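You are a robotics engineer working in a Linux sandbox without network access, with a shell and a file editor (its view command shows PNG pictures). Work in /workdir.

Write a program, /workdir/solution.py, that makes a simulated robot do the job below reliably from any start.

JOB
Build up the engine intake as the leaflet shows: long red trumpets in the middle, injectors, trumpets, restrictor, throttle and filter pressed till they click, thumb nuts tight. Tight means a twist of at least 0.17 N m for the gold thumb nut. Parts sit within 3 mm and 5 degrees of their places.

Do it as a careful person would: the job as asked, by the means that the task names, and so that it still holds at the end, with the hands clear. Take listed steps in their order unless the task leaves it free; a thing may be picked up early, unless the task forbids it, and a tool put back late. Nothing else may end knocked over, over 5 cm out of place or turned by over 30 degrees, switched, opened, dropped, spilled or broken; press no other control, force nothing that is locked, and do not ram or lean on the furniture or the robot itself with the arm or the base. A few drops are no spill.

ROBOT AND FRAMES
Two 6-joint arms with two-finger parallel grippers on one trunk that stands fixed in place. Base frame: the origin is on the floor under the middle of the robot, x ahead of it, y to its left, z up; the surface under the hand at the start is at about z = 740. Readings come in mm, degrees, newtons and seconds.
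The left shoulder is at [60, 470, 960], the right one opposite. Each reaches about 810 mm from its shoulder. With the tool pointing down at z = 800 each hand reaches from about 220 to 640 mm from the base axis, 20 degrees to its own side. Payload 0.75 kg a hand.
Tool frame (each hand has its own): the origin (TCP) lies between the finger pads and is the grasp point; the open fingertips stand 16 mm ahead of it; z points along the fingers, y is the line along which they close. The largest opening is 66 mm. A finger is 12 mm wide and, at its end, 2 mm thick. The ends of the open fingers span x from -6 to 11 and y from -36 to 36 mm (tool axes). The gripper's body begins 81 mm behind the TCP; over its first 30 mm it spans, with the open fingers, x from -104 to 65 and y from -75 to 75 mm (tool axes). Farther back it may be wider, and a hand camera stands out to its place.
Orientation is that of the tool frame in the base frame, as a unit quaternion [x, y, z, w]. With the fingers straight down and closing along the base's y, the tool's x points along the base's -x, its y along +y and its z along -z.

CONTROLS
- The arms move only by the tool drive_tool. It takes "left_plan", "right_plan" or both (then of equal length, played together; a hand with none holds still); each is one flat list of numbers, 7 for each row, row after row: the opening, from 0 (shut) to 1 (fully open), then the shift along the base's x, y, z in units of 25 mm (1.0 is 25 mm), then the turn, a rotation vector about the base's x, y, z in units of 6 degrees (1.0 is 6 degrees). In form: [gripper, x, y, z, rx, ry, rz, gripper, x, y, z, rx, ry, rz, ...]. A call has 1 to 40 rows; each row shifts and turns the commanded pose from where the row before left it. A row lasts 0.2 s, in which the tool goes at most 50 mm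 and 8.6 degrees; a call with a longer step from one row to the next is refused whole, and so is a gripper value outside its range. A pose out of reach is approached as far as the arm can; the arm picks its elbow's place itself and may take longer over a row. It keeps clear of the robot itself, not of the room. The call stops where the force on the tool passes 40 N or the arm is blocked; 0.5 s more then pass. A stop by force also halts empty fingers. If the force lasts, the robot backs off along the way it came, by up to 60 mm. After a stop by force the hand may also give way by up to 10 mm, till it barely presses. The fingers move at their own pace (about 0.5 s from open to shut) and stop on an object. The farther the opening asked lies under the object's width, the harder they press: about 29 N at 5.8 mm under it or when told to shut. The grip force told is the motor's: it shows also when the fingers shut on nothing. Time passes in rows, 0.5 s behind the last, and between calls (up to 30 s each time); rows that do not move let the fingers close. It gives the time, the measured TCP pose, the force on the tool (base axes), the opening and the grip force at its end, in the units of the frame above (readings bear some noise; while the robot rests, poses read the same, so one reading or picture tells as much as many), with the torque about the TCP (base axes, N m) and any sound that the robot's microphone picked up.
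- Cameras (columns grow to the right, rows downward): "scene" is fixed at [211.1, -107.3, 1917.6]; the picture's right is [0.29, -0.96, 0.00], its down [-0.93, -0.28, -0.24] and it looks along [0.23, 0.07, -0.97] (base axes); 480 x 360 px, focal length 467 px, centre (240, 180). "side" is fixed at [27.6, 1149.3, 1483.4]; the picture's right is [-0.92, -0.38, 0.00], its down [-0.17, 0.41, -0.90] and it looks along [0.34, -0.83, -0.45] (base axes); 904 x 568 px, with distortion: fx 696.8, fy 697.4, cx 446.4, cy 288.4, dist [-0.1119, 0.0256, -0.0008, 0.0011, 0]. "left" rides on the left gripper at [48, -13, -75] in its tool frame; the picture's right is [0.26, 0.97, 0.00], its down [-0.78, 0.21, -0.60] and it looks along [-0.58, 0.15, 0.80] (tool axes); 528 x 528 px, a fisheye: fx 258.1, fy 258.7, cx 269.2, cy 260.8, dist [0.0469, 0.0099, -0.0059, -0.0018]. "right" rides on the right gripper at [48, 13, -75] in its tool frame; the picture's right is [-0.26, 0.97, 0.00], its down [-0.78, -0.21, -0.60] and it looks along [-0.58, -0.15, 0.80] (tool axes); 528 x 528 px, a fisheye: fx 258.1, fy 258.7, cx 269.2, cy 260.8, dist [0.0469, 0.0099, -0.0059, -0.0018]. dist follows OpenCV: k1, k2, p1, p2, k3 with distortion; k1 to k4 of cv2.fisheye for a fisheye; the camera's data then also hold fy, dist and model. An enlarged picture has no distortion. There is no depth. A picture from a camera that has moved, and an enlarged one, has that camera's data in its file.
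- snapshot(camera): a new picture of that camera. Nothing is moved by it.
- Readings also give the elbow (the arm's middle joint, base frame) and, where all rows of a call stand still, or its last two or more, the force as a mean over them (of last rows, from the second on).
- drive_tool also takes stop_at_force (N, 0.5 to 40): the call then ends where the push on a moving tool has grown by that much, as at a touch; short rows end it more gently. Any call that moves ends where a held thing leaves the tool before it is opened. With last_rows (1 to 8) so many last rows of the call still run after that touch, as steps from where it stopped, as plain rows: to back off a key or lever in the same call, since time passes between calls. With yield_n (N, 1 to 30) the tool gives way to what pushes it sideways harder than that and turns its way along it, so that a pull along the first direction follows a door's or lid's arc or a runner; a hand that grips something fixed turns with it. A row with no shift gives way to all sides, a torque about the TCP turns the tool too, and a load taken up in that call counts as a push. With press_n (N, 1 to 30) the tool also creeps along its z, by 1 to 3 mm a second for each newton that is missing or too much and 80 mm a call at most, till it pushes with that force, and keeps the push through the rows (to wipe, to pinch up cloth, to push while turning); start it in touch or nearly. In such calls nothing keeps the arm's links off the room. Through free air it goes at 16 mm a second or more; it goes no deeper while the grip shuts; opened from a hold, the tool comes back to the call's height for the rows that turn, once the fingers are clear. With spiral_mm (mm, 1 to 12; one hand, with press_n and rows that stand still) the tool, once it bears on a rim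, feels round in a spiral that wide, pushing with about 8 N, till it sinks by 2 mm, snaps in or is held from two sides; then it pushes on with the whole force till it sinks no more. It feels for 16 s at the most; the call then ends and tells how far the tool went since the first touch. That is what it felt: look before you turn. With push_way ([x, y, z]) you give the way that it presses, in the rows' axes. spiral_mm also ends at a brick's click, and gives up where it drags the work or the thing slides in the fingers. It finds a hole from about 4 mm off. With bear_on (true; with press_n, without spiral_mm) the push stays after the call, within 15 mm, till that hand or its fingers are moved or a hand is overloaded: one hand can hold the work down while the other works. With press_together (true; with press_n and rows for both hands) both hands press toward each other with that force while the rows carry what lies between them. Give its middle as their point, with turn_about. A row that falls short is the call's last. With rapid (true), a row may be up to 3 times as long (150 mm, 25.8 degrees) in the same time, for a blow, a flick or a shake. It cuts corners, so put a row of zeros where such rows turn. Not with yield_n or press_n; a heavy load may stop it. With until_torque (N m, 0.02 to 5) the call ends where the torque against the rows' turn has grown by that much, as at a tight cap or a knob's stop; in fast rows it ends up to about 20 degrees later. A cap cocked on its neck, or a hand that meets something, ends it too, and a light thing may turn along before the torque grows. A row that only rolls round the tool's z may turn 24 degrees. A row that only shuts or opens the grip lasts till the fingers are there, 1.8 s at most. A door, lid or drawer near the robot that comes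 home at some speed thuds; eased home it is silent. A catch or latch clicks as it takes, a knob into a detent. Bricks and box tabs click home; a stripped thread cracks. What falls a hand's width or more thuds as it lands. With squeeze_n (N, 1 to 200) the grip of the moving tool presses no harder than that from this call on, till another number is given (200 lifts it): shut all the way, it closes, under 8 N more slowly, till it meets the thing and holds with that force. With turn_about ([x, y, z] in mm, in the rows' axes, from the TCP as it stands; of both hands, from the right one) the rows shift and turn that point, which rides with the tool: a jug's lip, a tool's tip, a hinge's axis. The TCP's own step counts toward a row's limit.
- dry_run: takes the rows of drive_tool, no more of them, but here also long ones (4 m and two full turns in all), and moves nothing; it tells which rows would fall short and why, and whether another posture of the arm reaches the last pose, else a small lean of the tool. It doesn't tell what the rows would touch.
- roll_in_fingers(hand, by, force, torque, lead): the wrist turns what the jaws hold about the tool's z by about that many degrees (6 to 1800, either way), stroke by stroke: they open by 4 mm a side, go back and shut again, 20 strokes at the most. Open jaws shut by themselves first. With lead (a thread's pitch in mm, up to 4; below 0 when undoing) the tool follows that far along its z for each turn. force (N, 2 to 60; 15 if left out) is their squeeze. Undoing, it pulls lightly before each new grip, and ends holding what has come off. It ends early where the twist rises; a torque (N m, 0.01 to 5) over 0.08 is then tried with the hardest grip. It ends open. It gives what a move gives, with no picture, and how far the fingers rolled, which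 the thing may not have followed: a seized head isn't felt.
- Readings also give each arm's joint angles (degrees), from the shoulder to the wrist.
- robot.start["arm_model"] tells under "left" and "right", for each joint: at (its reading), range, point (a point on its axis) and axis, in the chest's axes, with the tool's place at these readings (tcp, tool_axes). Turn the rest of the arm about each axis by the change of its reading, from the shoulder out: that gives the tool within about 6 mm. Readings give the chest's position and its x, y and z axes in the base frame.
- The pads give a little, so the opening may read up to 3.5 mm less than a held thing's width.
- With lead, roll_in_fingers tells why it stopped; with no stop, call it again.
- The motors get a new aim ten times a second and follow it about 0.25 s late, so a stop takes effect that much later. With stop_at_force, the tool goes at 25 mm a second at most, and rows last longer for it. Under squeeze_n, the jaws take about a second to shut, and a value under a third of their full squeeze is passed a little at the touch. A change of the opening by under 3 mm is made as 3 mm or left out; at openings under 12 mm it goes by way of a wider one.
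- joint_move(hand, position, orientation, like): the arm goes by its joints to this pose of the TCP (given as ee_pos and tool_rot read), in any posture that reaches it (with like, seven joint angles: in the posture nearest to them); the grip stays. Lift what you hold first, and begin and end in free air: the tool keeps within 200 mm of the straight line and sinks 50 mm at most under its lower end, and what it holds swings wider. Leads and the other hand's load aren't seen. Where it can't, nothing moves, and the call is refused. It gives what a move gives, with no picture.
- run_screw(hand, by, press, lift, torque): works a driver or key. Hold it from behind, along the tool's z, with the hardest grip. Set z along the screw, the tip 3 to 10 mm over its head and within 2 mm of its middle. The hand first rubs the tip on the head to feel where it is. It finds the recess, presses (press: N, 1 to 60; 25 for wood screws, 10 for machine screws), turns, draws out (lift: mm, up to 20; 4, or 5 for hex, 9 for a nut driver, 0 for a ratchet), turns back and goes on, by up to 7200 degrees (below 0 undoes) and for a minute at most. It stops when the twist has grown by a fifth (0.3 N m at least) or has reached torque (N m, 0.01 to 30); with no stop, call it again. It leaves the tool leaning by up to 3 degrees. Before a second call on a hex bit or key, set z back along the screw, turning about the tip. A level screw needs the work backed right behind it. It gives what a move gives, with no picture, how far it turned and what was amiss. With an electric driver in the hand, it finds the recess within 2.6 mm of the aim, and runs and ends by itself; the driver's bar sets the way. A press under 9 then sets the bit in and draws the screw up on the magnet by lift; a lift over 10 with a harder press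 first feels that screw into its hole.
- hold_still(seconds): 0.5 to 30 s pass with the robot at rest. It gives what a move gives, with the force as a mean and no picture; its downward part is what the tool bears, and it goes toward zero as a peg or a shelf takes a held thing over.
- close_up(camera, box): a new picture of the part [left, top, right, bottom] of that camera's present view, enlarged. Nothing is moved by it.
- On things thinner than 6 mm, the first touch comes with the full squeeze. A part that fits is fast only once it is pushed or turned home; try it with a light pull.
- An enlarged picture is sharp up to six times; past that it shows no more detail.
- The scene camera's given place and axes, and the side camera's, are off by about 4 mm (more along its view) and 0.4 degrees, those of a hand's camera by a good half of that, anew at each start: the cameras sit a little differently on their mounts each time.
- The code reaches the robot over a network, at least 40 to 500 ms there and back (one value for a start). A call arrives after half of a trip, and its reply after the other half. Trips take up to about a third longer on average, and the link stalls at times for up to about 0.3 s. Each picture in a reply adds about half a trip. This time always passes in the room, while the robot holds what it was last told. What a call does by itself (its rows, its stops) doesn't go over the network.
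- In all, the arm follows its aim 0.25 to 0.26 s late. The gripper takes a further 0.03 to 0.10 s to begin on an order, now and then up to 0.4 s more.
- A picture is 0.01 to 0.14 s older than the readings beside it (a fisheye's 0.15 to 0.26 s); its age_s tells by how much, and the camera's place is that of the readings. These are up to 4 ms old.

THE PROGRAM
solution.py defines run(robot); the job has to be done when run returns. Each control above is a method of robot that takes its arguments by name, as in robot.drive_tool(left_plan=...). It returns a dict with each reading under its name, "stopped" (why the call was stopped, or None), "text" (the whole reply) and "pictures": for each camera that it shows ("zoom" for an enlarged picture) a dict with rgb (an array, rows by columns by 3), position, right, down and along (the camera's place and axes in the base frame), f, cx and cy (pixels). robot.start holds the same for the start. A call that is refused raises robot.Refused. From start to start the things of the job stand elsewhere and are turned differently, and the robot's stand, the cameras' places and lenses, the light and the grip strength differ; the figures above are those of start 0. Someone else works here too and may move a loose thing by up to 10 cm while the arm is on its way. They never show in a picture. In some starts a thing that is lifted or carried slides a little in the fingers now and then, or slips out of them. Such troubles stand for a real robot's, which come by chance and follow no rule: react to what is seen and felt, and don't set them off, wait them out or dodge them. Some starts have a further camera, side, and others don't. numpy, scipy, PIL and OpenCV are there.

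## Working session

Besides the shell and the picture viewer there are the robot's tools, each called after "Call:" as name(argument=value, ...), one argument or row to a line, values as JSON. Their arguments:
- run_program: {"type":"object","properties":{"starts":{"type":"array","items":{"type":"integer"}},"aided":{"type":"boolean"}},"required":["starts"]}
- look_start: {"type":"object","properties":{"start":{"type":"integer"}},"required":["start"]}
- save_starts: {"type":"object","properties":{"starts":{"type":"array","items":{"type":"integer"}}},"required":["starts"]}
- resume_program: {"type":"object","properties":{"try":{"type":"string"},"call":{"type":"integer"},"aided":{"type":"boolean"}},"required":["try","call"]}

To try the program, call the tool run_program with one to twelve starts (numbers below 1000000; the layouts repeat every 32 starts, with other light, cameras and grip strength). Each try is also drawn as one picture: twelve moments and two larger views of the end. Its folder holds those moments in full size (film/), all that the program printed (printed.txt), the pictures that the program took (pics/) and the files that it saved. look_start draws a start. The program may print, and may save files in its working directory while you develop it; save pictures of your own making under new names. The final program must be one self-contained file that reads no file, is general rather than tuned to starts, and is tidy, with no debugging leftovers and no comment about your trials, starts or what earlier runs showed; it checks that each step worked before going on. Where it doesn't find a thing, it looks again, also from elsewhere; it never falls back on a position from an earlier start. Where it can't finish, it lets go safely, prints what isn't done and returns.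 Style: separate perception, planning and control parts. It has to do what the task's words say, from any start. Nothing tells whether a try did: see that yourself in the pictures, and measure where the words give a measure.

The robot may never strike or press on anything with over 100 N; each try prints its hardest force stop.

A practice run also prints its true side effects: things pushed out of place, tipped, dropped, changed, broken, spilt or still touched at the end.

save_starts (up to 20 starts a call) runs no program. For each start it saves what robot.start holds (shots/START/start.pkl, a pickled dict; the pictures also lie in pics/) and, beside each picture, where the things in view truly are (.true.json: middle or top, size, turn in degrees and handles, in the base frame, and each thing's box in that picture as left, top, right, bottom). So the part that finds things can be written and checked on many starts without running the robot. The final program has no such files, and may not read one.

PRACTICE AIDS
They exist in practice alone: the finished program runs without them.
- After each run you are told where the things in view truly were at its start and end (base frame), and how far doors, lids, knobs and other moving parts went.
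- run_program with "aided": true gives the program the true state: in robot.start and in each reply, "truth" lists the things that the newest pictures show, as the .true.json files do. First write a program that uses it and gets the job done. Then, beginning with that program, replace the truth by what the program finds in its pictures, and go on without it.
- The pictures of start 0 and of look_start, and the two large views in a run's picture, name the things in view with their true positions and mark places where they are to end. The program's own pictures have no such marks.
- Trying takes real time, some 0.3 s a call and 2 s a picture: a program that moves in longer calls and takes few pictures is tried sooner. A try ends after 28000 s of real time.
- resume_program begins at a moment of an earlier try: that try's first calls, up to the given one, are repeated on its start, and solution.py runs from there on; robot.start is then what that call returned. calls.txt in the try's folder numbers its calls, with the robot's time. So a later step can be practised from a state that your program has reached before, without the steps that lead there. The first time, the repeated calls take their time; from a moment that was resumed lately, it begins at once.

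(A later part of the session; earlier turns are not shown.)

```bash
cd /workdir; cat src/f_plan.py
```

```text
# ======================================================================================
# Planning
# ======================================================================================
LONGEST_REACH = 582.0
PICK_LIFT, RELAY_COST, LOWEST_PINCH = 40.0, 6.0, TABLE_Z + 11
EASY_ELBOW, LOOSE_TOP = 60 * DEG, TABLE_Z + 78
JOINT_RANGE = np.array([[-100, -60, 31, -115, 16, -165], [100, 67, 150, 115, 120, 165]]) * DEG
SLANTS, ALL_ROUND = np.arange(-180, 180, 5) * DEG, np.arange(-180, 180, 10)
# The least and the most lean of the tool, and the most that its heading differs from the arm's own.
USUAL, UTMOST = (8 * DEG, 62 * DEG, 92 * DEG), (-62 * DEG, 77 * DEG, 165 * DEG)


class Grip:
    """A way to hold a kind: the height of the pinch on its axis, its width there, the spins of the tool about
    that axis (degrees), its weight, the squeeze, and the push that it gets in this grip (N). With a roll
    (degrees) the jaws close on it out of level."""

    spot = PINCH

    def __init__(self, height, width, spins=ALL_ROUND, weight=0.4, squeeze=200, push=0, slack=12.0, roll=0):
        self.height, self.width, self.spins, self.roll = height, width, np.multiply(spins, DEG), roll * DEG
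        self.weight, self.squeeze, self.push = weight, squeeze, push
        self.opening = min(width + slack, FULL_OPENING)

    def poses(self, T, roll=0.0):
        """The tool's poses on a thing at T, for each slant against its axis and each spin."""
        point, R = apply(T, (0, 0, self.height)), T[:3, :3] @ hand_turn(self.spins, roll, SLANTS[:, None])
        poses = np.tile(np.eye(4), (*R.shape[:2], 1, 1))
        poses[..., :3, :3], poses[..., :3, 3] = R, np.r_[point[:2], max(point[2], LOWEST_PINCH)] - R @ self.spot
        return poses


class Press(Grip):
    """How the fingertips bear on a kind that clicks: at which height and how far apart. To reach a shoulder
    they pass the neck above it with some slack."""

    spot = TIP

    def __init__(self, height, width, spins=ALL_ROUND, slack=0.0):
        super().__init__(height, width, spins, slack=slack)


GRIPS = {
    INJECTOR: Grip(33, 16, (-6, 0, 6), push=20),
    PILLAR: Grip(40, 18),
    RAIL: Grip(12, 22, (-90, 90), 1.3),
    NUT: Grip(11.5, 22.5, weight=0.1),
    SHORT: Grip(31, 52),
    LONG: Grip(45, 52),
    COVER: Grip(74.5, 46, weight=3.3),
    RESTRICTOR: Grip(55, 43.5, push=29),
    THROTTLE: Grip(39.2, 35.8, weight=0.9, slack=7.5),
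    FILTER: Grip(59.5, 49, squeeze=14),
}
# Grips with which a thing is stood up or taken out of a tight spot, but not fitted.
SPARE_GRIPS = {
    INJECTOR: [Grip(52, 12)],
    PILLAR: [Grip(43, 18, roll=25), Grip(43, 18, roll=-25)],
    RAIL: [Grip(14, 22, (-90, 90), 1.3, roll=roll) for roll in (-15, 15)],
    NUT: [Grip(4.5, 22.5, weight=0.1)],
    SHORT: [Grip(5, 42)],
    LONG: [Grip(5, 42)],
    RESTRICTOR: [Grip(8, 43.5)],
    THROTTLE: [Grip(0.6, 35.8, weight=0.9, slack=7.5)],
    FILTER: [Grip(4, 57, squeeze=14)],
}
PRESSES = {
    INJECTOR: Press(41, 0, (-6, 0, 6), slack=22),
    SHORT: Press(36, 44),
    LONG: Press(50, 44),
    RESTRICTOR: Press(59, 37.7),
    THROTTLE: Press(29.4, 38, slack=6),
    FILTER: Press(62.3, 14),
}


def ease(q):
    """How far joint angles stay from the ends of their useful range; negative if beyond."""
    return np.minimum(q - JOINT_RANGE[0], JOINT_RANGE[1] - q).min(-1)


def stretch(q):
    """How much straighter than is good the elbow is; there the friction shows as a large force."""
    return np.maximum(EASY_ELBOW - q[..., 2], 0)


def clearance(balls, poses, bodies, within, floor=TABLE_Z - 2):
    """For each pose, the least gap between balls that ride with it and the floor or the bodies."""
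    poses = np.reshape(poses, (-1, 4, 4))
    centres = balls[:, :3] @ poses[:, :3, :3].transpose(0, 2, 1) + poses[:, None, :3, 3]
    gaps = centres[..., 2] - floor
    low, high = centres.min((0, 1)), centres.max((0, 1))
    reach = within + balls[:, 3].max()
    for body in bodies:
        corners = np.vstack(body.corners())
        if (corners.min(0) - reach < high).all() and (corners.max(0) + reach > low).all():
            gaps = np.minimum(gaps, body.distance(centres, reach))
    return np.minimum((gaps - balls[:, 3]).min(1), within)


def has_room(arm, T, obstacles):
    """Whether the arm can take the hand, as it is now, to a pose, and the hand touches nothing there."""
    balls = hand_balls(arm.opening, arm.mount[:3, 3])
    return ease(arm.calibration.joints(T)) > -4 * DEG and clearance(balls, T, obstacles, 6.0)[0] > 0


def skin(kind):
    """Points that mark the bottom, the middle and the top of a kind."""
    grid = np.stack(np.meshgrid(*[np.linspace(a, b, int((b - a) / 14) + 2) for a, b in zip(kind.low[:2], kind.high[:2])],
                                [0, kind.height / 2, kind.height]), -1).reshape(-1, 3)
    if not kind.period:
        grid[:, :2] /= np.maximum(length(grid[:, :2]) / kind.high[0], 1)[:, None]
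    return grid


def natural_heading(arm, points):
    return np.arctan2(points[..., 1] - arm.shoulder[1], points[..., 0] - arm.shoulder[0])


def stance_costs(arm, poses, grip, obstacles, lift, limits=UTMOST):
    """What it costs to take each pose with the jaws open and to rise from it by `lift`: infinite if it can't
    be done, otherwise low where the arm is at ease, the hand has room and no like pose was tried in vain."""
    poses = np.asarray(poses)
    lean, roll = lean_of(poses), np.abs(roll_of(poses))
    askew = np.abs(wrap(heading_of(poses) - natural_heading(arm, poses[..., :3, 3])))
    costs = (askew / (60 * DEG)) ** 2 + ((lean - 22 * DEG) / (22 * DEG)) ** 2 + 3 * (lean > 57 * DEG) + (roll / (15 * DEG)) ** 2
    possible = (lean > limits[0]) & (lean < limits[1]) & (askew < limits[2]) & (roll < 42 * DEG)
    if possible.any():
        joints = np.array([arm.calibration.joints(shifted(poses[possible], rise * UP)) for rise in (0, lift)])
        eases, strains = ease(joints).min(0), stretch(joints).max(0)
        costs[possible] += 3 * np.exp(-eases / (6 * DEG)) + (1 + 2 * grip.weight) * (strains / (14 * DEG)) ** 2
        possible[possible.copy()] = eases > 0
    if possible.any():
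        balls = hand_balls(grip.opening, arm.mount[:3, 3])
        balls[:, 3] += np.interp(-balls[:, 2], (-10, 70), (0, 4))
        room = np.min([clearance(balls, shifted(poses[possible], rise * UP), obstacles, 6.0) for rise in (0, 12, 25, 45)], 0)
        costs[possible] += np.where(room > 0, (6 - room) ** 2 / 6, np.inf)
        for tried in arm.tried:
            costs[possible] += [2 * np.exp(-apart(T, tried, 20, 12) ** 2) for T in poses[possible]]
    return np.where(possible, costs, np.inf)


def fouls(arm, poses, grip, body):
    """At which poses the hand touches the thing that it is to grip, on its way down or beside the pinch."""
    gap = lambda opening, rise: clearance(hand_balls(opening, arm.mount[:3, 3]), shifted(poses, rise * UP), [body], 3.0, 0)
    return (gap(grip.width + 3, 0) < 0) | (np.min([gap(grip.opening, rise) for rise in range(0, 60, 8)], 0) < 2)


def lowest(costs):
    return np.unravel_index(costs.argmin(), costs.shape)


def cheapest(transfers):
    return min(transfers, key=lambda transfer: transfer.cost, default=Transfer())


class Transfer:
    """How an arm takes a thing somewhere: the grip, the tool's poses and the thing's at both ends, and the cost."""

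    def __init__(self, cost=np.inf, arm=None, thing=None, grip=None, pick=None, place=None, goal=None):
        self.cost, self.arm, self.thing, self.grip = cost, arm, thing, grip
        self.pick, self.place, self.origin, self.goal = pick, place, thing and thing.T, goal
        self.final = True

    def then(self, rest):
        """Makes this the first leg of a longer way."""
        self.cost, self.final = self.cost + RELAY_COST + rest.cost, False
        return self


class Planner:
    """Plans transfers among things that stand still."""

    def __init__(self, arms, things, table):
        self.arms, self.things, self.table, self.known = arms, things, table, {}

    def around(self, thing):
        return [other for other in self.things if other is not thing]

    def stances(self, arm, thing, grip, T, lift, limits, roll=0.0):
        """The tool's poses on a thing at T, and their costs."""
        key = (arm, grip, T.tobytes(), limits, roll)
            poses = grip.poses(T, roll)
            costs = stance_costs(arm, poses, grip, self.around(thing), lift, limits)
            fine = np.isfinite(costs)
            if not grip.roll and fine.any():
                costs[fine] += np.where(fouls(arm, poses[fine], grip, Body(thing.solids, T)), np.inf, 0)
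            self.known[key] = poses, costs

    def transfer(self, arm, thing, grip, source, goal, lift, limits=USUAL):
        """The best way for an arm to take a thing from one pose to another, which it enters from `lift` above."""
        picks, pick_costs = self.stances(arm, thing, grip, source, PICK_LIFT, limits, grip.roll)
        period, options = thing.kind.period if standing(goal) else 0, []
        for turn in np.arange(0, 6.2, period or 7) if np.isfinite(pick_costs).any() else ():
            places, place_costs = self.stances(arm, thing, grip, spun(goal, turn), lift, limits)
            costs = pick_costs[:, :, None] + place_costs[:, None, :]
            slant, a, b = lowest(np.where(np.eye(len(grip.spins)), costs, np.inf) if period else costs)
            if np.isfinite(costs[slant, a, b]) and (a == b or not period):
                reached = spun(goal, turn + grip.spins[b] - grip.spins[a]) if thing.kind.period else goal
                options.append(Transfer(costs[slant, a, b], arm, thing, grip, picks[slant, a], places[slant, b], reached))
        return cheapest(options)

    def free_spots(self, thing, posture):
        """The poses on the table at which a thing has room in a posture, and what their lack of room costs."""
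        kind, spots = thing.kind, []
        period = kind.period if standing(posture) else 2 * np.pi
        for yaw in np.arange(0, period or 0.1, 15 * DEG if period == np.pi else 45 * DEG):
            poses = np.array([upright(x, y, TABLE_Z, yaw) @ posture for x in range(260, 560, 30) for y in range(-390, 391, 30)])
            points = skin(kind) @ poses[0, :3, :3].T + poses[:, None, :3, 3]
            room = np.min([body.distance(points, 70.0).min(1) for body in self.around(thing)], 0)
            within = np.minimum(-self.table.distance(points).max(1), 60)
            costs = (np.maximum(45 - room, 0) / 20) ** 2 + (70 - room) / 50 + ((60 - within) / 30) ** 2
            spots += [spot for spot, r, w in zip(zip(poses, costs), room, within) if r > 14 and w > 15]
        return spots

    def resting_places(self, thing, arms, posture):
        """Various free poses for a thing in a posture, those first that are handy for all of the arms."""
        if thing.kind is INJECTOR and standing(posture):
            return [upright(*slot[:3, 3], yaw * DEG) for yaw in sorted(ALL_ROUND[::3], key=abs) for slot in free_slots(self.around(thing))]
        key, chosen = (thing, arms, posture.tobytes()), []
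            unhandy = lambda T: sum(((length(T[:2, 3] - arm.shoulder[:2]) - 480) / 140) ** 4 for arm in arms)
            for T, _ in sorted(self.free_spots(thing, posture), key=lambda spot: spot[1] + unhandy(spot[0])):
                if len(chosen) < 24 and all(apart(T, other, 55, 10) > 1 for other in chosen):
                    chosen.append(T)
            self.known[key] = chosen

    def way(self, thing, source, postures, goal, lift, limits):
        """The first leg of the best way to the goal on which a thing is set down in each of the postures in
        turn. It bears the cost of the whole way."""
        main, options = GRIPS[thing.kind], []
        if not postures:
            return cheapest(self.transfer(arm, thing, main, source, goal, lift) for arm in self.arms)
        grips = [main] + SPARE_GRIPS.get(thing.kind, []) * (limits is UTMOST)
        last = min(self.arms, key=lambda arm: self.stances(arm, thing, main, goal, lift, USUAL)[1].min())
        for arm, grip in itertools.product(self.arms, grips):
            if self.stances(arm, thing, grip, source, PICK_LIFT, limits, grip.roll)[1].min() < cheapest(options).cost - RELAY_COST:
                places = self.resting_places(thing, (arm, last if len(postures) == 1 else arm), postures[0])
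                legs = (self.transfer(arm, thing, grip, source, T, PICK_LIFT, limits) for T in places)
                legs = (leg.then(self.way(thing, leg.goal, postures[1:], goal, lift, limits)) for leg in legs if leg.arm)
                options += itertools.islice((leg for leg in legs if np.isfinite(leg.cost)), 4 - len(postures))
        return cheapest(options)

    def next_move(self, candidates, goal, lift):
        """The cheapest transfer that brings one of the candidates to the goal, or on its way there."""
        erect, lying = np.eye(4), candidates[0].kind.lying
        ways = lambda postures, limits: [self.way(thing, thing.T, postures, goal, lift, limits) for thing in candidates]
        best = cheapest(ways([], USUAL))
        if best.cost > RELAY_COST + 3:
            best = cheapest([best] + ways([erect], USUAL))
        for postures in ([erect], [erect, erect], [lying, erect]):
            if best.arm is None and postures[0] is not None:
                best = cheapest(ways(postures, UTMOST))
        return best

    def put_away(self, arm):
        """A pose for the hand's load and one for the tool: where it came from or, if it has shifted too much for that, elsewhere."""
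        thing = arm.load
        spins = ALL_ROUND * DEG if thing.kind.lying is not None else [0.0]
        postures = [posture for posture in (np.eye(4), thing.kind.lying) if posture is not None]
        for goal in itertools.chain([thing.move.origin], *(self.resting_places(thing, (arm,), posture) for posture in postures)):
            places = [spun(goal, spin) @ inv(arm.in_tool) for spin in spins]
            costs = stance_costs(arm, places, arm.grip, self.around(thing), PICK_LIFT)
            if np.isfinite(costs.min()):
                return spun(goal, spins[costs.argmin()]), places[costs.argmin()]
        return thing.move.origin, thing.move.pick


def polar(arm, T):
    """A pose as the wrist's distance, bearing and height from the shoulder, the heading against that
    bearing, the lean and the roll."""
    wrist = T[:3, 3] - T[:3, 2] * WRIST_TO_TCP - arm.shoulder
    bearing = np.arctan2(wrist[1], wrist[0])
    return np.array([length(wrist[:2]), bearing, wrist[2], wrap(heading_of(T) - bearing), lean_of(T), roll_of(T)])


def from_polar(arm, numbers):
    distance, bearing, height, heading, lean, roll = numbers
    distance = min(distance, np.sqrt(LONGEST_REACH ** 2 - height ** 2))
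    R = rot_z(bearing + heading) @ rot_x(roll) @ rot_y(np.pi - lean)
    return pose(R, arm.shoulder + (distance * np.cos(bearing), distance * np.sin(bearing), height) + R[:, 2] * WRIST_TO_TCP)


def unfolded(arm, numbers):
    """The pose for polar numbers, with the lean lessened as far as needed to keep the wrist bent."""
    numbers = np.array(numbers)
    while True:
        T = from_polar(arm, numbers)
        q = arm.calibration.joints(T)
        if numbers[4] < 0 or (q[4] > JOINT_RANGE[0, 4] - 2 * DEG and abs(q[3]) < JOINT_RANGE[1, 3] + 5 * DEG):
            return T
        numbers[4] -= 1 * DEG


def sweep(arm, A, B, step, turn_step):
    """Poses from A (left out) to B on a way that swings about the shoulder."""
    a, b = polar(arm, A), polar(arm, B)
    way = [unfolded(arm, a + (b - a) * t) for t in np.linspace(0, 1, 9)]
    count = int(np.ceil(sum(max(length(Q[:3, 3] - P[:3, 3]) / step, length(rotvec(Q[:3, :3] @ P[:3, :3].T)) / turn_step)
                            for P, Q in zip(way, way[1:]))))
    return [unfolded(arm, a + (b - a) * k / count) for k in range(1, count)] + [B]


def plan_route(arm, goal, balls, obstacles):
    """The corners of a way to the goal: up, across above all that stands or may stand there, and down."""
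    start, best = arm.tool, (-np.inf, None)
    raised = lambda T, z: unfolded(arm, polar(arm, shifted(T, (z - T[2, 3]) * UP)))
    at_ends = min(clearance(balls, [start, goal], obstacles, 20.0).min() - 1.0, 15.0)
    top = max(start[2, 3], goal[2, 3])
    for corners in [[goal]] + [[raised(start, z), raised(goal, z), goal] for z in np.arange(top, top + 240, 25)]:
        across, upright_leg = (15.0, LOOSE_TOP - 10), (min(at_ends, 3.0), TABLE_Z - 2)
        needs = [across] if len(corners) == 1 else [upright_leg, across, upright_leg]
        spare = min(clearance(balls, sweep(arm, A, B, 12.0, 5 * DEG), obstacles, 20.0, floor).min() - need
                    for A, B, (need, floor) in zip([start] + corners, corners, needs))
        if spare >= 0:
            return corners
        best = max(best, (spare, corners), key=lambda entry: entry[0])
    return best[1]


def plan_press(arms, part, obstacles):
    """The arm and the tool's pose for a press on a part."""
    press = PRESSES[part.kind]
    poses = press.poses(part.T)
    costs = np.array([stance_costs(arm, poses, press, obstacles, PICK_LIFT, USUAL) + 2 * (arm is not part.move.arm) for arm in arms])
    if np.isinf(costs.min()):
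        raise Trouble(f"no hand can press on the {part.kind.name}")
    which, slant, spin = lowest(costs)
    return arms[which], poses[slant, spin]


def plan_strokes(arms, nut, obstacles):
    """The arm, the lean and the first and last heading for the best strokes that screw a nut down. A stroke
    spans an odd number of half flutes, so that a nut that has followed it looks changed."""
    grip, options = GRIPS[NUT], []
    point = apply(nut, (0, 0, grip.height))
    for arm, lean in itertools.product(arms, np.arange(0, 56, 5) * DEG):
        headings = natural_heading(arm, point) + np.arange(90, -91, -5) * DEG
        poses = [hand_pose(point, heading, lean) for heading in headings]
        free = np.isfinite(stance_costs(arm, poses, grip, obstacles, 14))
        strains = stretch(np.array([arm.calibration.joints(T) for T in poses]))
        for strain in np.arange(0, 21, 4) * DEG:
            for a, b in np.flatnonzero(np.diff(np.r_[0, free & (strains <= strain), 0])).reshape(-1, 2):
                for span in np.arange(1.5, min((headings[a] - headings[b - 1]) / FLUTE + 0.01, 7)) * FLUTE:
                    merit = np.log(span) - lean / (80 * DEG) - (strain / (16 * DEG)) ** 2
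                    options.append((merit, arm, lean, (headings[a] + headings[b - 1]) / 2, span))
    if not options:
        raise Trouble("no hand can get at the nut")
    _, arm, lean, middle, span = max(options, key=lambda option: option[0])
    return arm, lean, middle + span / 2, middle - span / 2
```

```bash
cd /workdir; cat src/i_job.py
```

```text
# ======================================================================================
# The job
# ======================================================================================
# Where a hand looks at the jig from: x and y (toward its own side) from the jig, height, heading
# against the arm's own, and lean.
SIGHTING_STANCES = ((-130, 110, 215, 0, 15), (-170, 20, 200, 45, 30), (-60, 190, 190, -35, 35), (-150, 60, 185, 10, 38),
                    (-110, 150, 240, -40, 5), (-190, 90, 180, 50, 8), (-70, 60, 200, 0, 28))
# Where a hand looks over the table from: x, y (toward its own side) and heading (outward).
SEARCH_STANCES = ((400, 400, 10), (400, 170, -30), (230, 300, -15))
PUSHES = (8, 14, 20, 25, 29, 32)   # N
# The hardest press on a part (N) and how far it may be askew for it (degrees), one try after the other.
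PRESS_TRIES = ((25, 2), (25, 2), (25, 2.5), (32, 2.5), (32, 3), (32, 3), (32, 3.5), (32, 4), (32, 4.5), (32, 5))
# Where a load is aimed, one try after the other: ahead and to the left, as the hand faces. How far
# ahead the load is, is what the hand's camera tells least well.
AIMS = ((-0.5, 0.2), (-1.2, 0.2), (0.2, 0.2), (-2, 0.2), (-1, 1.1), (-1, -0.7), (1, 0.2), (0, 1.1), (0, -0.7), (-2, 1.1), (-2, -0.7))


class Job:
    def __init__(self, robot):
        self.arms = [Arm(robot, name) for name in ("left", "right")]
        self.bench = Bench(robot)
        self.done = []

    def clicked(self, part):
        """Whether a click was heard since the part was brought to its seat; no other part is worked on meanwhile."""
        part.clicked = any(arm.clicks for arm in self.arms)
        return part.clicked

    # ---- moving about

    def travel(self, arm, goal, opening=None):
        balls = hand_balls(max(arm.opening, opening or 0), arm.mount[:3, 3])
        if arm.load:
            balls = np.vstack([balls, np.pad(apply(arm.in_tool, skin(arm.load.kind)), ((0, 0), (0, 1)))])
        for _ in range(3):
            corners, poses = plan_route(arm, goal, balls, self.bench.others(arm.load)), []
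            for A, B in zip([arm.tool] + corners, corners):
                if length(twist_of(inv(A) @ B) / spread(3, 1)) > 1 or B is goal:
                    poses += sweep(arm, A, B, ROW_SHIFT, ROW_TURN) + [B]
            if arm.follow(poses[:-1], opening):
                return
            arm.rise(20)
        raise Mishap(f"the {arm.name} arm was stopped on its way")

    def park(self, *arms):
        for arm in arms:
            side = np.sign(arm.shoulder[1])
            parked = hand_pose(np.array([230, side * 680, 1080.0]), side * 45 * DEG, 10 * DEG)
            if length(arm.tool[:3, 3] - parked[:3, 3]) > 40:
                self.travel(arm, parked)

    def make_room(self, arm):
        self.park(*[other for other in self.arms if other is not arm])

    def calibrate(self, arm):
        self.make_room(arm)
        side = np.sign(arm.shoulder[1])
        for x, y, z, heading, lean in SIGHTING_STANCES:
            point = apply(self.bench.jig.T, (x, side * y, z))
            T = hand_pose(point, natural_heading(arm, point) + side * heading * DEG, lean * DEG)
            self.travel(arm, from_polar(arm, polar(arm, T)), FULL_OPENING)
            self.bench.sight_jig(arm, *((8, 3) if len(arm.calibration.sightings) < 2 else (4, 1.5)))
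        if len(arm.calibration.sightings) < 4:
            raise Mishap(f"the {arm.name} hand doesn't see the jig")

    # ---- taking and setting down

    def pick(self, move):
        """Takes a thing up, unless a close look shows that the plan for it no longer holds; tells whether it did."""
        arm, thing, grip = move.arm, move.thing, move.grip
        self.make_room(arm)
        self.travel(arm, shifted(move.pick, PICK_LIFT * UP), grip.opening)
        self.bench.check_loose(arm, thing)
        seen = thing.T if thing.kind.period else spun(thing.T, -yaw_of(inv(move.origin) @ thing.T))
        if apart(move.origin, seen, 8, 10) > 1:
            return False
        move.pick, move.origin = seen @ inv(move.origin) @ move.pick, seen
        arm.tried.append(move.pick)
        arm.slide(shifted(move.pick, 4 * UP), 15)
        arm.settle(move.pick, 1.0, 1.2)
        arm.set_jaws(0, grip.squeeze)
        if not arm.holds(grip):
            arm.set_jaws(grip.opening)
            self.bench.forget(thing)
            raise Mishap(f"the fingers missed the {thing.kind.name}")
        arm.load, arm.grip, arm.in_tool, thing.move = thing, grip, lined_up(inv(arm.tool) @ thing.T), move
        arm.rise(PICK_LIFT + 5)
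        self.bench.check_load(arm)
        return True

    def carrying_pose(self, arm, goal, planned):
        """The tool's pose that puts the load at a goal, as near to a planned pose as the load's symmetry allows."""
        period, turn = arm.load.kind.period, yaw_of(inv(goal) @ planned @ arm.in_tool)
        return spun(goal, np.round(turn / period) * period if period else turn) @ inv(arm.in_tool)

    def lower(self, arm, goal, gap):
        """Lets the load down to a gap above its goal, giving way sideways; tells whether it got there."""
        R, foot = arm.tool[:3, :3], arm.in_tool[:3, 3]
        while True:
            before = arm.offset(goal)
            point = apply(arm.tool, foot) - np.r_[np.clip(before[:2], -0.7, 0.7), min(before[2] - gap + 3, 20)]
            arm.creep(pose(R, point - R @ foot), foot)
            if not gap + 2 < arm.offset(goal)[2] < before[2] - 2.5:
                return arm.offset(goal)[2] <= gap + 2

    def release(self, arm):
        arm.load = None
        arm.push(0)
        arm.set_jaws(arm.grip.opening)
        arm.rise(PICK_LIFT)

    def aim(self, arm, goal, aside, planned, depth):
        """Brings the load to just above a goal that takes it `depth` deep, and dips it in; tells whether it went in."""
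        goal = shifted(goal, rot_z(heading_of(planned)) @ (*aside, 0))
        start = arm.above(shifted(self.carrying_pose(arm, goal, planned), depth * UP), 5.5)
        arm.slide(start, 5)
        arm.settle(start, 0.6, 2.5, arm.in_tool[:3, 3], (0.45 if arm.load.kind.high[1] > 100 else 1.3) * DEG)
        arm.dip(arm.offset(goal)[2] - depth + 5, touching=True)
        if depth and arm.offset(goal)[2] > depth - 3:
            arm.push(4)
        return not depth or arm.offset(goal)[2] < depth - 3

    def put_down(self, arm, goal, planned):
        """Sets the load on the table, or an injector into the rack."""
        thing = arm.load
        depth = RACK.height - RACK_FLOOR_Z if thing.kind is INJECTOR and standing(goal) else 0
        self.travel(arm, shifted(self.carrying_pose(arm, goal, planned), (depth + 16) * UP))
        for aside in AIMS:
            self.bench.find_load(arm)
            if self.aim(arm, goal, aside, planned, depth):
                break
            arm.push(0)
            arm.rise(14)
        self.lower(arm, goal, -6)
        thing.T, thing.astray = shifted(goal, arm.offset(goal) * (1, 1, 0)), not standing(goal)
        self.release(arm)

    # ---- fitting parts

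    def hover(self, move, seat):
        """Holds the load above its seat and looks at both; returns where the seat is seen to be."""
        arm, goal = move.arm, self.bench.jig.T @ seat.T
        high = shifted(self.carrying_pose(arm, goal, move.place), (seat.depth + 16) * UP)
        if length(arm.offset(goal)[:2]) > 10:
            self.travel(arm, high)
        else:
            arm.slide(high, 8)
        self.bench.check_load(arm)
        self.bench.sight_jig(arm, 2, 0.7)
        goal = self.bench.find_seat(arm, seat)
        T = self.carrying_pose(arm, goal, move.place)
        if abs(lean_of(T) - lean_of(move.place)) > 4 * DEG and not has_room(arm, T, self.bench.others(arm.load)):
            raise Mishap(f"the {arm.load.kind.name} lies askew in the fingers")
        return goal

    def bed_down(self, arm, goal, seat):
        """Lets a load that has entered its seat down into it; tells whether it rests there."""
        self.lower(arm, goal, seat.rest)
        arm.push(5)
        self.bench.check_load(arm)
        off = inv(goal) @ arm.load.T
        return off[2, 3] < seat.rest + 3 and length(off[:2, 3]) < 3.5 and tilt_of(off) < 4 * DEG

    def press(self, arm, part, most):
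        """Pushes down ever harder till the part clicks, the hand slides or `most` (N) is reached."""
        touch, start = arm.q, arm.tool[2, 3]
        for force in PUSHES:
            if not self.clicked(part) and force <= most and arm.tool[2, 3] > start - 7:
                arm.push(force, touch)

    def insert(self, move, seat):
        arm, part = move.arm, move.thing
        for aside in AIMS:
            goal = self.hover(move, seat)
            part.seat = seat
            for either in self.arms:
                either.clicks = 0
            entered = self.aim(arm, goal, aside, move.place, seat.depth)
            if entered and self.bed_down(arm, goal, seat) or self.clicked(part):
                break
            arm.push(0)
            arm.rise(seat.depth + 10 - arm.offset(goal)[2])
            part.seat = None
        else:
            arm.tried.append(move.place)
            raise Mishap(f"the {part.kind.name} doesn't go in")
        arm.load = None
        self.press(arm, part, arm.grip.push)
        part.T = shifted(goal, (0 if self.clicked(part) else seat.rest) * UP)
        self.release(arm)

    def press_home(self, part, most, allowed):
        """Presses from above on a part that rests in its seat, with up to `most` (N), unless it is seen to be
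        more askew than allowed."""
        press = PRESSES[part.kind]
        arm, T = plan_press(self.arms, part, self.bench.others(part))
        arm.tried.append(T)
        self.make_room(arm)
        self.travel(arm, shifted(T, 35 * UP), press.opening)
        self.bench.check_seated(arm, part)
        if self.askew(part) > allowed:
            return
        point = apply(part.T, (0, 0, press.height))
        start = arm.above(shifted(T, point - apply(T, TIP)), 5.5)
        arm.slide(shifted(start, 2 * UP), 8)
        arm.settle(start, 0.6, 2.0, TIP)
        arm.set_jaws(press.width)
        arm.dip(apply(arm.tool, TIP)[2] - point[2] + 3, touching=True)
        self.press(arm, part, most)
        arm.push(0)
        arm.set_jaws(press.opening)
        arm.rise(PICK_LIFT)
        self.bench.check_seated(arm, part)

    def stroke(self, arm, nut, lean, first, last):
        """Turns a nut by one stroke. Tells whether the fingers were felt to slide round it: its rim then forces
        them apart, or they work their way off it, which ends the stroke."""
        grip, point = GRIPS[NUT], apply(nut.T, (0, 0, 10.5))
        T = hand_pose(point, first, lean)
        if arm.tool[2, 3] > T[2, 3] + 8:
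            arm.slide(shifted(T, 3 * UP), 8)
        arm.settle(T, 1.5, 1.2)
        arm.set_jaws(0)
        start, openings, worked_off = apply(arm.tool, PINCH), [arm.opening], False
        for heading in np.linspace(first, last, max(3, int(np.ceil((first - last) / (33 * DEG)))) + 1)[1:]:
            if arm.holds(grip) and not worked_off:
                arm.swing(point - 0.3 * UP, lean, heading, down=3, touching=True)
                openings.append(arm.opening)
                worked_off = length((apply(arm.tool, PINCH) - start)[:2]) > 5
        arm.push(0)
        arm.set_jaws(grip.opening)
        arm.swing(point + 3 * UP, lean, first)
        return worked_off or np.max(openings - np.minimum.accumulate(openings)) > 0.45

    def screw_down(self, nut):
        """Turns a nut till it is down and its flutes show that it withstands the hardest grip, which slides
        round it only at about twice the twist that is asked for. The higher it seems to stand, the more
        strokes it has to withstand."""
        arm, lean, first, last = plan_strokes(self.arms, nut.T, self.bench.others(nut))
        self.make_room(arm)
        self.travel(arm, hand_pose(apply(nut.T, (0, 0, 35)), first, lean), GRIPS[NUT].opening)
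        self.bench.check_seated(arm, nut)
        withstood = 0
        for _ in range(int(12 * 2 * np.pi / (first - last))):
            before, slid = yaw_of(nut.T), self.stroke(arm, nut, lean, first, last)
            rise, turn = self.bench.check_seated(arm, nut), abs(wrap(yaw_of(nut.T) - before, FLUTE))
            withstood = 0 if turn > 5 * DEG else withstood + (slid and turn < 3.5 * DEG)
            if withstood >= max(3, 2 * rise) and rise < 3.5:
                arm.rise(PICK_LIFT)
                return
        raise Mishap("a nut didn't get tight")

    # ---- the steps

    def planner(self):
        return Planner(self.arms, self.bench.things, self.bench.table)

    def bring(self, seat, candidates=None):
        """Takes a part to its seat, by way of the table if no hand can do that in one go; returns it. A part
        that has come to rest on something else is taken first."""
        loose = self.bench.loose(seat.kind)
        candidates = candidates or [thing for thing in loose if apply(thing.T, skin(thing.kind))[:, 2].min() > TABLE_Z + 11] or loose
        if not candidates:
            raise Mishap(f"no {seat.kind.name} was found")
        for _ in range(7):
            move = self.planner().next_move(candidates, self.bench.jig.T @ seat.T, seat.depth + 12)
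            if move.arm is None:
                break
            if not self.pick(move):
                continue
            if move.final:
                self.insert(move, seat)
                return move.thing
            self.put_down(move.arm, move.goal, move.place)
        for thing in candidates:
            if thing.astray:
                self.bench.forget(thing)
        raise Mishap(f"no hand can bring the {seat.kind.name} to its place")

    def look_at(self, part):
        """Makes sure that a part that was set on the jig is there."""
        arm, above = part.move.arm, shifted(part.move.place, PICK_LIFT * UP)
        if length(arm.tool[:3, 3] - above[:3, 3]) > 25:
            self.make_room(arm)
            self.travel(arm, above, GRIPS[part.kind].opening)
        self.bench.check_seated(arm, part)

    def askew(self, part):
        """By how many degrees a part that has a front is turned from its place."""
        return abs(wrap(yaw_of(part.T) - yaw_of(self.bench.jig.T))) / DEG if part.kind.period == 2 * np.pi else 0.0

    def click_home(self, part, seat):
        """Presses a part till it clicks. The click locks its turn, so one that is askew is first set down anew."""
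        for most, allowed in PRESS_TRIES:
            if self.clicked(part):
                break
            if self.askew(part) > allowed:
                part.seat = None
                self.look_at(self.bring(seat, [part]))
            else:
                self.press_home(part, most, allowed)
        if not self.clicked(part):
            raise Mishap(f"the {part.kind.name} didn't click")
        if self.askew(part) > 5:
            print(f"Not right: the {part.kind.name} has clicked home {self.askew(part):.0f} degrees askew.")

    def install(self, seat):
        """Sets a part in its seat and presses or screws it home."""
        part = self.bench.occupant(seat) or self.bring(seat)
        self.look_at(part)
        if part.kind is NUT:
            self.screw_down(part)
        elif part.kind in PRESSES:
            self.click_home(part, seat)

    def empty_hands(self):
        """Puts away what the hands still hold, and takes them out of the way."""
        for arm in self.arms:
            thing = arm.load
            if thing and thing.seat is None and arm.holds(arm.grip):
                self.put_down(arm, *self.planner().put_away(arm))
            elif thing:
                if thing.seat:
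                    thing.T, thing.astray = shifted(self.bench.jig.T @ thing.seat.T, thing.seat.rest * UP), True
                else:
                    self.bench.forget(thing)
                self.release(arm)
        self.park(*self.arms)

    def look_round(self, thoroughly):
        """Looks over the table; for what the scene camera doesn't show, if need be also with the hands' cameras."""
        self.empty_hands()
        self.bench.survey()
        for arm, (x, y, heading) in itertools.product(self.arms, SEARCH_STANCES):
            if thoroughly and any(self.bench.missing(kind) for kind in LOOSE_KINDS):
                side = np.sign(arm.shoulder[1])
                self.make_room(arm)
                self.travel(arm, hand_pose(np.array([x, side * y, 1010.0]), side * heading * DEG, -10 * DEG), FULL_OPENING)
                self.bench.survey_from(arm)

    def persist(self, step, *arguments):
        """Does a step; after a mishap it looks round and tries again."""
        for attempt in range(7):
            try:
                if attempt:
                    self.look_round(thoroughly=attempt > 1)
                return step(*arguments)
            except Mishap as mishap:
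                reason = str(mishap)
        raise Trouble(reason)

    def in_order(self, seats):
        """The seats of a step, those first that lie farthest from the parts, so that no part is carried past its like."""
        middle = np.mean([thing.T[1, 3] for thing in self.bench.loose(seats[0].kind)] or [0])
        return sorted(seats, key=lambda seat: -abs((self.bench.jig.T @ seat.T)[1, 3] - middle))

    def find_jig(self):
        self.look_round(thoroughly=False)
        if self.bench.jig is None:
            raise Mishap("the jig wasn't found")

    def prepare(self):
        self.persist(self.find_jig)
        for arm in self.arms:
            self.persist(self.calibrate, arm)

    def do_step(self, name, seats):
        for seat in self.in_order(seats):
            for arm in self.arms:
                arm.tried = []
            self.persist(self.install, seat)
        self.done.append(name)


def run(robot):
    job = Job(robot)
    try:
        job.prepare()
        for name, seats in LEAFLET_STEPS:
            job.do_step(name, seats)
    except (Trouble, robot.Refused) as trouble:
        print(f"Stopped, as {trouble}. Not done:", ", ".join(name for name, _ in LEAFLET_STEPS if name not in job.done))
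    try:
        job.empty_hands()
    except (Mishap, robot.Refused) as trouble:
        print(f"The hands are not clear, as {trouble}.")
```

```bash
cd /workdir; cat dev/ed.py; cat dev/hooks.py; cat dev/xlib.py | head -120; cat dev/x8.py; awk 'length>124 {print FILENAME": "FNR": "length}' src/*.py; awk 'length>120' src/*.py | wc -l
```

```text
def sub(f,a,b,n=1):
    s=open('/workdir/src/'+f).read(); assert s.count(a)>=1,(f,a); open('/workdir/src/'+f,'w').write(s.replace(a,b) if n==0 else s.replace(a,b,n))
def block(f,start,end,new):
    s=open('/workdir/src/'+f).read(); i=s.index(start); j=s.index(end,i) if end else len(s); open('/workdir/src/'+f,'w').write(s[:i]+new+s[j:])

# ---------------- development hooks (never part of the final program)
import pickle, time, os, sys, traceback
np.set_printoptions(precision=2, suppress=True, linewidth=200)
class Spy:
    def __init__(s, robot, first=0):
        s._r=robot; s.start=robot.start; s.Refused=robot.Refused; s.n=first; s.clock=0; s.log=[]; s.out=open('log.txt','w'); s.fits=0; s.t0=time.time()
    def __getattr__(s, name):
        f=getattr(s._r,name)
        def call(**kw):
            s.n+=1
            r=f(**kw); s.clock=r.get('clock',s.clock)
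            s.log.append((s.n,name,kw,{k:v for k,v in r.items() if k!='pictures'}))
            extra=[l.replace('tool went since the first touch','went') for l in r['text'].split('\n') if not l.startswith(('left','right','clock','chest','stopped','stops so'))] if name not in('snapshot','close_up') else []
            if r.get('stopped') or extra: say('  !',name if name!='drive_tool' else '',{k:v for k,v in kw.items() if 'plan' not in k and k!='push_way'},(r.get('stopped') or '').replace('the commanded pose is now the measured one','CMD=MEAS').replace('it sank and bears again, or is held from two sides','SANK').replace('stopped in ',''),extra)
            return r
        return call
SPY=None
def say(*a):
    print('%4d %6.1f'%(SPY.n,SPY.clock),*a,file=SPY.out,flush=True)
def picture(view,fitter=None,fit=None,s=1):
    im=cv2.resize(view.rgb,None,fx=s,fy=s,interpolation=cv2.INTER_CUBIC)
    if fitter is not None and len(getattr(fitter,'points',()))>0:
        uv,n,_=fitter.image(fit.twist); gap,st=fitter.offsets(uv,n,0.8)
        for p,g,w in zip(uv,gap,st):
            cv2.circle(im,tuple(np.round(((p+0.5)*s-0.5)*16).astype(int)),12,(0,255,0) if abs(g)<0.8 and w>0.4 else (255,0,255),-1,cv2.LINE_AA,4)
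    return im
_run=EdgeFitter.run
def _spy_run(self,*a,**k):
    t=time.time(); f=_run(self,*a,**k)
    if self.view.T[2,3]<1500:
        name=next((k.name for k in ALL_KINDS if k.solids is self.solids or k.solids[0] is getattr(self.solids[0],'solid',self.solids[0])),'mix').replace(' ','_')
        SPY.fits+=1; os.makedirs('fits',exist_ok=True); tag='fits/%04d_%03d_%s'%(SPY.n,SPY.fits,name)
        cv2.imwrite(tag+'.jpg',picture(self.view,self,f)[...,::-1])
        dump_fit(tag,self,f,name)
        say('  fit',name,'sup %.2f n %d'%(f.support,f.count),f.twist/spread(1,1),'%.1fs'%(time.time()-t))
    return f
def dump_fit(tag,F,f,name):
    v=F.view
    pickle.dump(dict(rgb=cv2.imencode('.png',v.rgb)[1],T=v.T,focal=v.focal,centre=v.centre,fisheye=v.fisheye,name=name,guess=F.guess,sigma=F.sigma,pivot=F.pivot,fit=f.T,step=F.step,
        hiders=[(h.kind.name,h.T) if hasattr(h,'kind') else ([s.corners for s in h.solids if hasattr(s,'corners')],h.T) for h in F.hiders]),open(tag+'.pkl','wb'))
EdgeFitter.run=_spy_run
ALL_KINDS=[v for v in list(globals().values()) if isinstance(v,Kind)]
def plain(o):
    if isinstance(o,Kind): return ('KIND',o.name)
    return None
class _P(pickle.Pickler):
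    def persistent_id(s,o):
        if isinstance(o,Kind): return 'K:'+o.name
        if isinstance(o,Spy): return 'robot'
        if isinstance(o,type) and globals().get(o.__name__) is o and o.__module__==Kind.__module__: return 'C:'+o.__name__
        for k in ALL_KINDS:
            if o is k.solids: return 'S:'+k.name
class _U(pickle.Unpickler):
    def persistent_load(s,p):
        if p=='robot': return SPY
        if p[0]=='C': return globals()[p[2:]]
        k=next(k for k in ALL_KINDS if k.name==p[2:]); return k if p[0]=='K' else k.solids
def checkpoint(job,name):
    SPY.hold_still(seconds=0.5)
    _P(open('cp_%s.pkl'%name,'wb')).dump((SPY.n,job,FIRST)); say('CHECKPOINT',name)
def restore(path):
    global FIRST
    n,job,FIRST=_U(open(path,'rb')).load(); SPY.n=n; r=SPY.start; SPY.start=FIRST
    for a in job.arms: a.take(r)
    return job
def run(robot):
    global SPY,FIRST
    SPY=Spy(robot); FIRST=robot.start
    try: main(SPY)
    except Exception: say(traceback.format_exc()); print(traceback.format_exc()[-900:])
    finally: pickle.dump(SPY.log,open('calls.pkl','wb')); print('real %.0fs'%(time.time()-SPY.t0))
def keep(view,name):
    os.makedirs('keep',exist_ok=True); cv2.imwrite('keep/%04d_%s.png'%(SPY.n,name),view.rgb[...,::-1])
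    pickle.dump((view.T,view.focal,view.centre,view.fisheye),open('keep/%04d_%s.pkl'%(SPY.n,name),'wb'))
def side_zoom(X,half,name):
    p=SPY.start['pictures'].get('side')
    if p is None: return
    v=View.of(p); P=apply(inv(v.T),X); x=P[:2]/P[2]; r2=x@x; uv=x*(1+p['dist'][0]*r2+p['dist'][1]*r2*r2)*v.focal+v.centre; h=half*v.focal[0]/P[2]
    keep(View.of(SPY.close_up(camera='side',box=[float(a) for a in (uv[0]-h,uv[1]-h*.63,uv[0]+h,uv[1]+h*.63)])['pictures']['zoom']),name)
JOB=None; SEAT=None
def state(arm,tag=''):
    T=arm.tool; say(tag,arm.name[0],'pinch',apply(inv(JOB.bench.jig.T),apply(T,PINCH)).round(1),'h %.0f l %.0f'%(heading_of(T)/DEG,lean_of(T)/DEG),'F',arm.force.round(),'Mz',arm.moment[2],'open',arm.opening)
def rel(T,seat):
    D=inv(JOB.bench.jig.T@seat.T)@T; return np.r_[D[:3,3],D[0,2]/DEG,D[1,2]/DEG,wrap(yaw_of(D),seat.kind.period or 7)/DEG*bool(seat.kind.period)].round(1)
def where(arm,seat,tag):
    say(tag,'off',rel(arm.tool@arm.in_tool,seat),'F',arm.force.round(),'open',arm.opening)
def truth(name,near=None):
    r=SPY.log[-1][3].get('truth')
    if r is None: return ''
    r=r['things'] if isinstance(r,dict) else r
    L=[t for t in r if name in t['name']]
    if near is not None and L: L=[min(L,key=lambda t:length(np.array(t['centre'])-near))]
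    return ['T %s z%s yaw %s tilt %s'%(t['centre'][:2],t.get('foot_top_z'),t.get('yaw'),t.get('tilt')) for t in L]
TRUE_NAME={'fuel rail':'fuel rail','thumb nut':'nut','short trumpet':'short','long trumpet':'long','plenum cover':'cover','air filter':'filter'}
def true_of(thing,T=None): return truth(TRUE_NAME.get(thing.kind.name,thing.kind.name),apply(thing.T if T is None else T,(0,0,thing.kind.height/2)))
def after(cls,name,hook,before=None):
    f=getattr(cls,name)
    def g(s,*a,**k):
        if before: before(s,*a,**k)
        r=f(s,*a,**k)
        if hook: hook(r,s,*a,**k)
        return r
    setattr(cls,name,g)
def _seat(s,seat):
    global SEAT,JOB
    SEAT=seat; JOB=s; say('=====',seat.kind.name,seat.T[:3,3])
def _mis(self,*a):
    Exception.__init__(self,*a); say('MISHAP',*a); print(SPY.n,'MISHAP',*a)
Mishap.__init__=_mis
after(Job,'install',None,_seat)
after(Planner,'next_move',lambda m,s,*a: say('PLAN','%.1f'%m.cost,*((m.arm.name,'lean %.0f pick %.0f place %.0f l%.0f r%.0f h%.0f %s'%(lean_of(m.pick)/DEG,heading_of(m.pick)/DEG,heading_of(m.place)/DEG,lean_of(m.place)/DEG,roll_of(m.pick)/DEG,m.grip.height,'final' if m.final else 'relay'),m.thing.T[:2,3].round(),m.goal[:3,3].round()) if m.arm else ())))
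after(Job,'hover',lambda g,s,m,seat:(say('goal',rel(g,seat)) if seat.host else 0))
after(Arm,'dip',None,lambda arm,*a,**k: where(arm,SEAT,'hover') if arm.load and arm.load.seat else state(arm,'hover'))
after(Job,'aim',lambda r,s,arm,*a: where(arm,SEAT,'AIM %s'%r) if arm.load.seat else say('AIM',r))
after(Arm,'settle',lambda r,arm,*a,**k: None if r else say('UNSETTLED',(arm.q/DEG).round()))
after(Job,'stroke',lambda r,s,*a: (say('stroke',r,' '.join(SEG)),SEG.clear()))
SEG=[]
after(Job,'lower',lambda r,s,arm,goal,*a:where(arm,SEAT,'low %s'%r) if arm.load.seat else say('down',arm.offset(goal).round(1)))
after(Arm,'push',lambda r,arm,force,*a,**k: (where(arm,SEAT,'push %d'%force) if arm.load else state(arm,'PUSH %d'%force)) if force else None)
after(Bench,'find_load',lambda r,s,arm,*a:say('load',twist_of(inv(pose(p=PINCH))@arm.in_tool@pose(p=(0,0,arm.grip.height)))[:3].round(1),'tilt %.1f'%(tilt_of(arm.load.T)/DEG),'open',arm.opening,*true_of(arm.load)))
after(Bench,'inspect',lambda f,s,arm,thing,*a: say('SEEN',thing.kind.name,'%.2f'%f.support,rel(f.T,thing.seat),'y%.1f'%(yaw_of(f.T)/DEG),*true_of(thing,f.T)) if thing.seat else None)
after(Bench,'add_missing',lambda r,s,v: say('SURVEY',{k.name[:5]:len(s.loose(k)) for k in LOOSE_KINDS},[(t.kind.name,t.middle.round(),t.T[:3,2]) for t in s.things if t.astray]))
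after(Arm,'swing',lambda r,arm,point,*a,**k: SEG.append('[%.2f %.1f z%.1f o%.1f%s]'%(arm.moment[2],length((apply(arm.tool,PINCH)-point)[:2]),apply(arm.tool,PINCH)[2]-point[2],arm.opening,'' if r else ' STOP')) if k else None)
_ps=plan_strokes
def plan_strokes(*a):
    r=_ps(*a); say('STROKES',r[0].name,np.array(r[1:])/DEG); return r
def steps(job,first=0,last=10):
    global JOB
    JOB=job
    try:
        for name,seats in LEAFLET_STEPS[first:last]:
            job.do_step(name,seats); checkpoint(job,name.replace(' ','_'))
    except Trouble as t: say('TROUBLE',t); print('TROUBLE',t)
    job.empty_hands(); print('done',len(job.done),'clock',SPY.clock)
_pp=plan_press
def plan_press(*a):
    r=_pp(*a); say('PRESSPLAN',r[0].name,round(heading_of(r[1])/DEG),round(lean_of(r[1])/DEG)); return r
def main(robot):
    job=Job(robot); job.prepare(); checkpoint(job,'cal'); steps(job)
src/c_things.py: 62: 136
src/c_things.py: 68: 143
src/c_things.py: 82: 136
src/cc_robot.py: 17: 125
src/cc_robot.py: 21: 125
src/d_vision.py: 21: 133
src/d_vision.py: 234: 126
src/e_survey.py: 78: 127
src/e_survey.py: 105: 131
src/e_survey.py: 113: 141
src/e_survey.py: 133: 140
src/e_survey.py: 146: 128
src/ee_bench.py: 40: 131
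src/ee_bench.py: 92: 131
src/ee_bench.py: 106: 130
src/ee_bench.py: 154: 127
src/f_plan.py: 128: 128
src/f_plan.py: 138: 125
src/f_plan.py: 212: 128
src/f_plan.py: 223: 139
src/f_plan.py: 242: 131
src/f_plan.py: 262: 133
src/f_plan.py: 266: 129
src/f_plan.py: 330: 133
src/i_job.py: 17: 133
src/i_job.py: 264: 133
42
```

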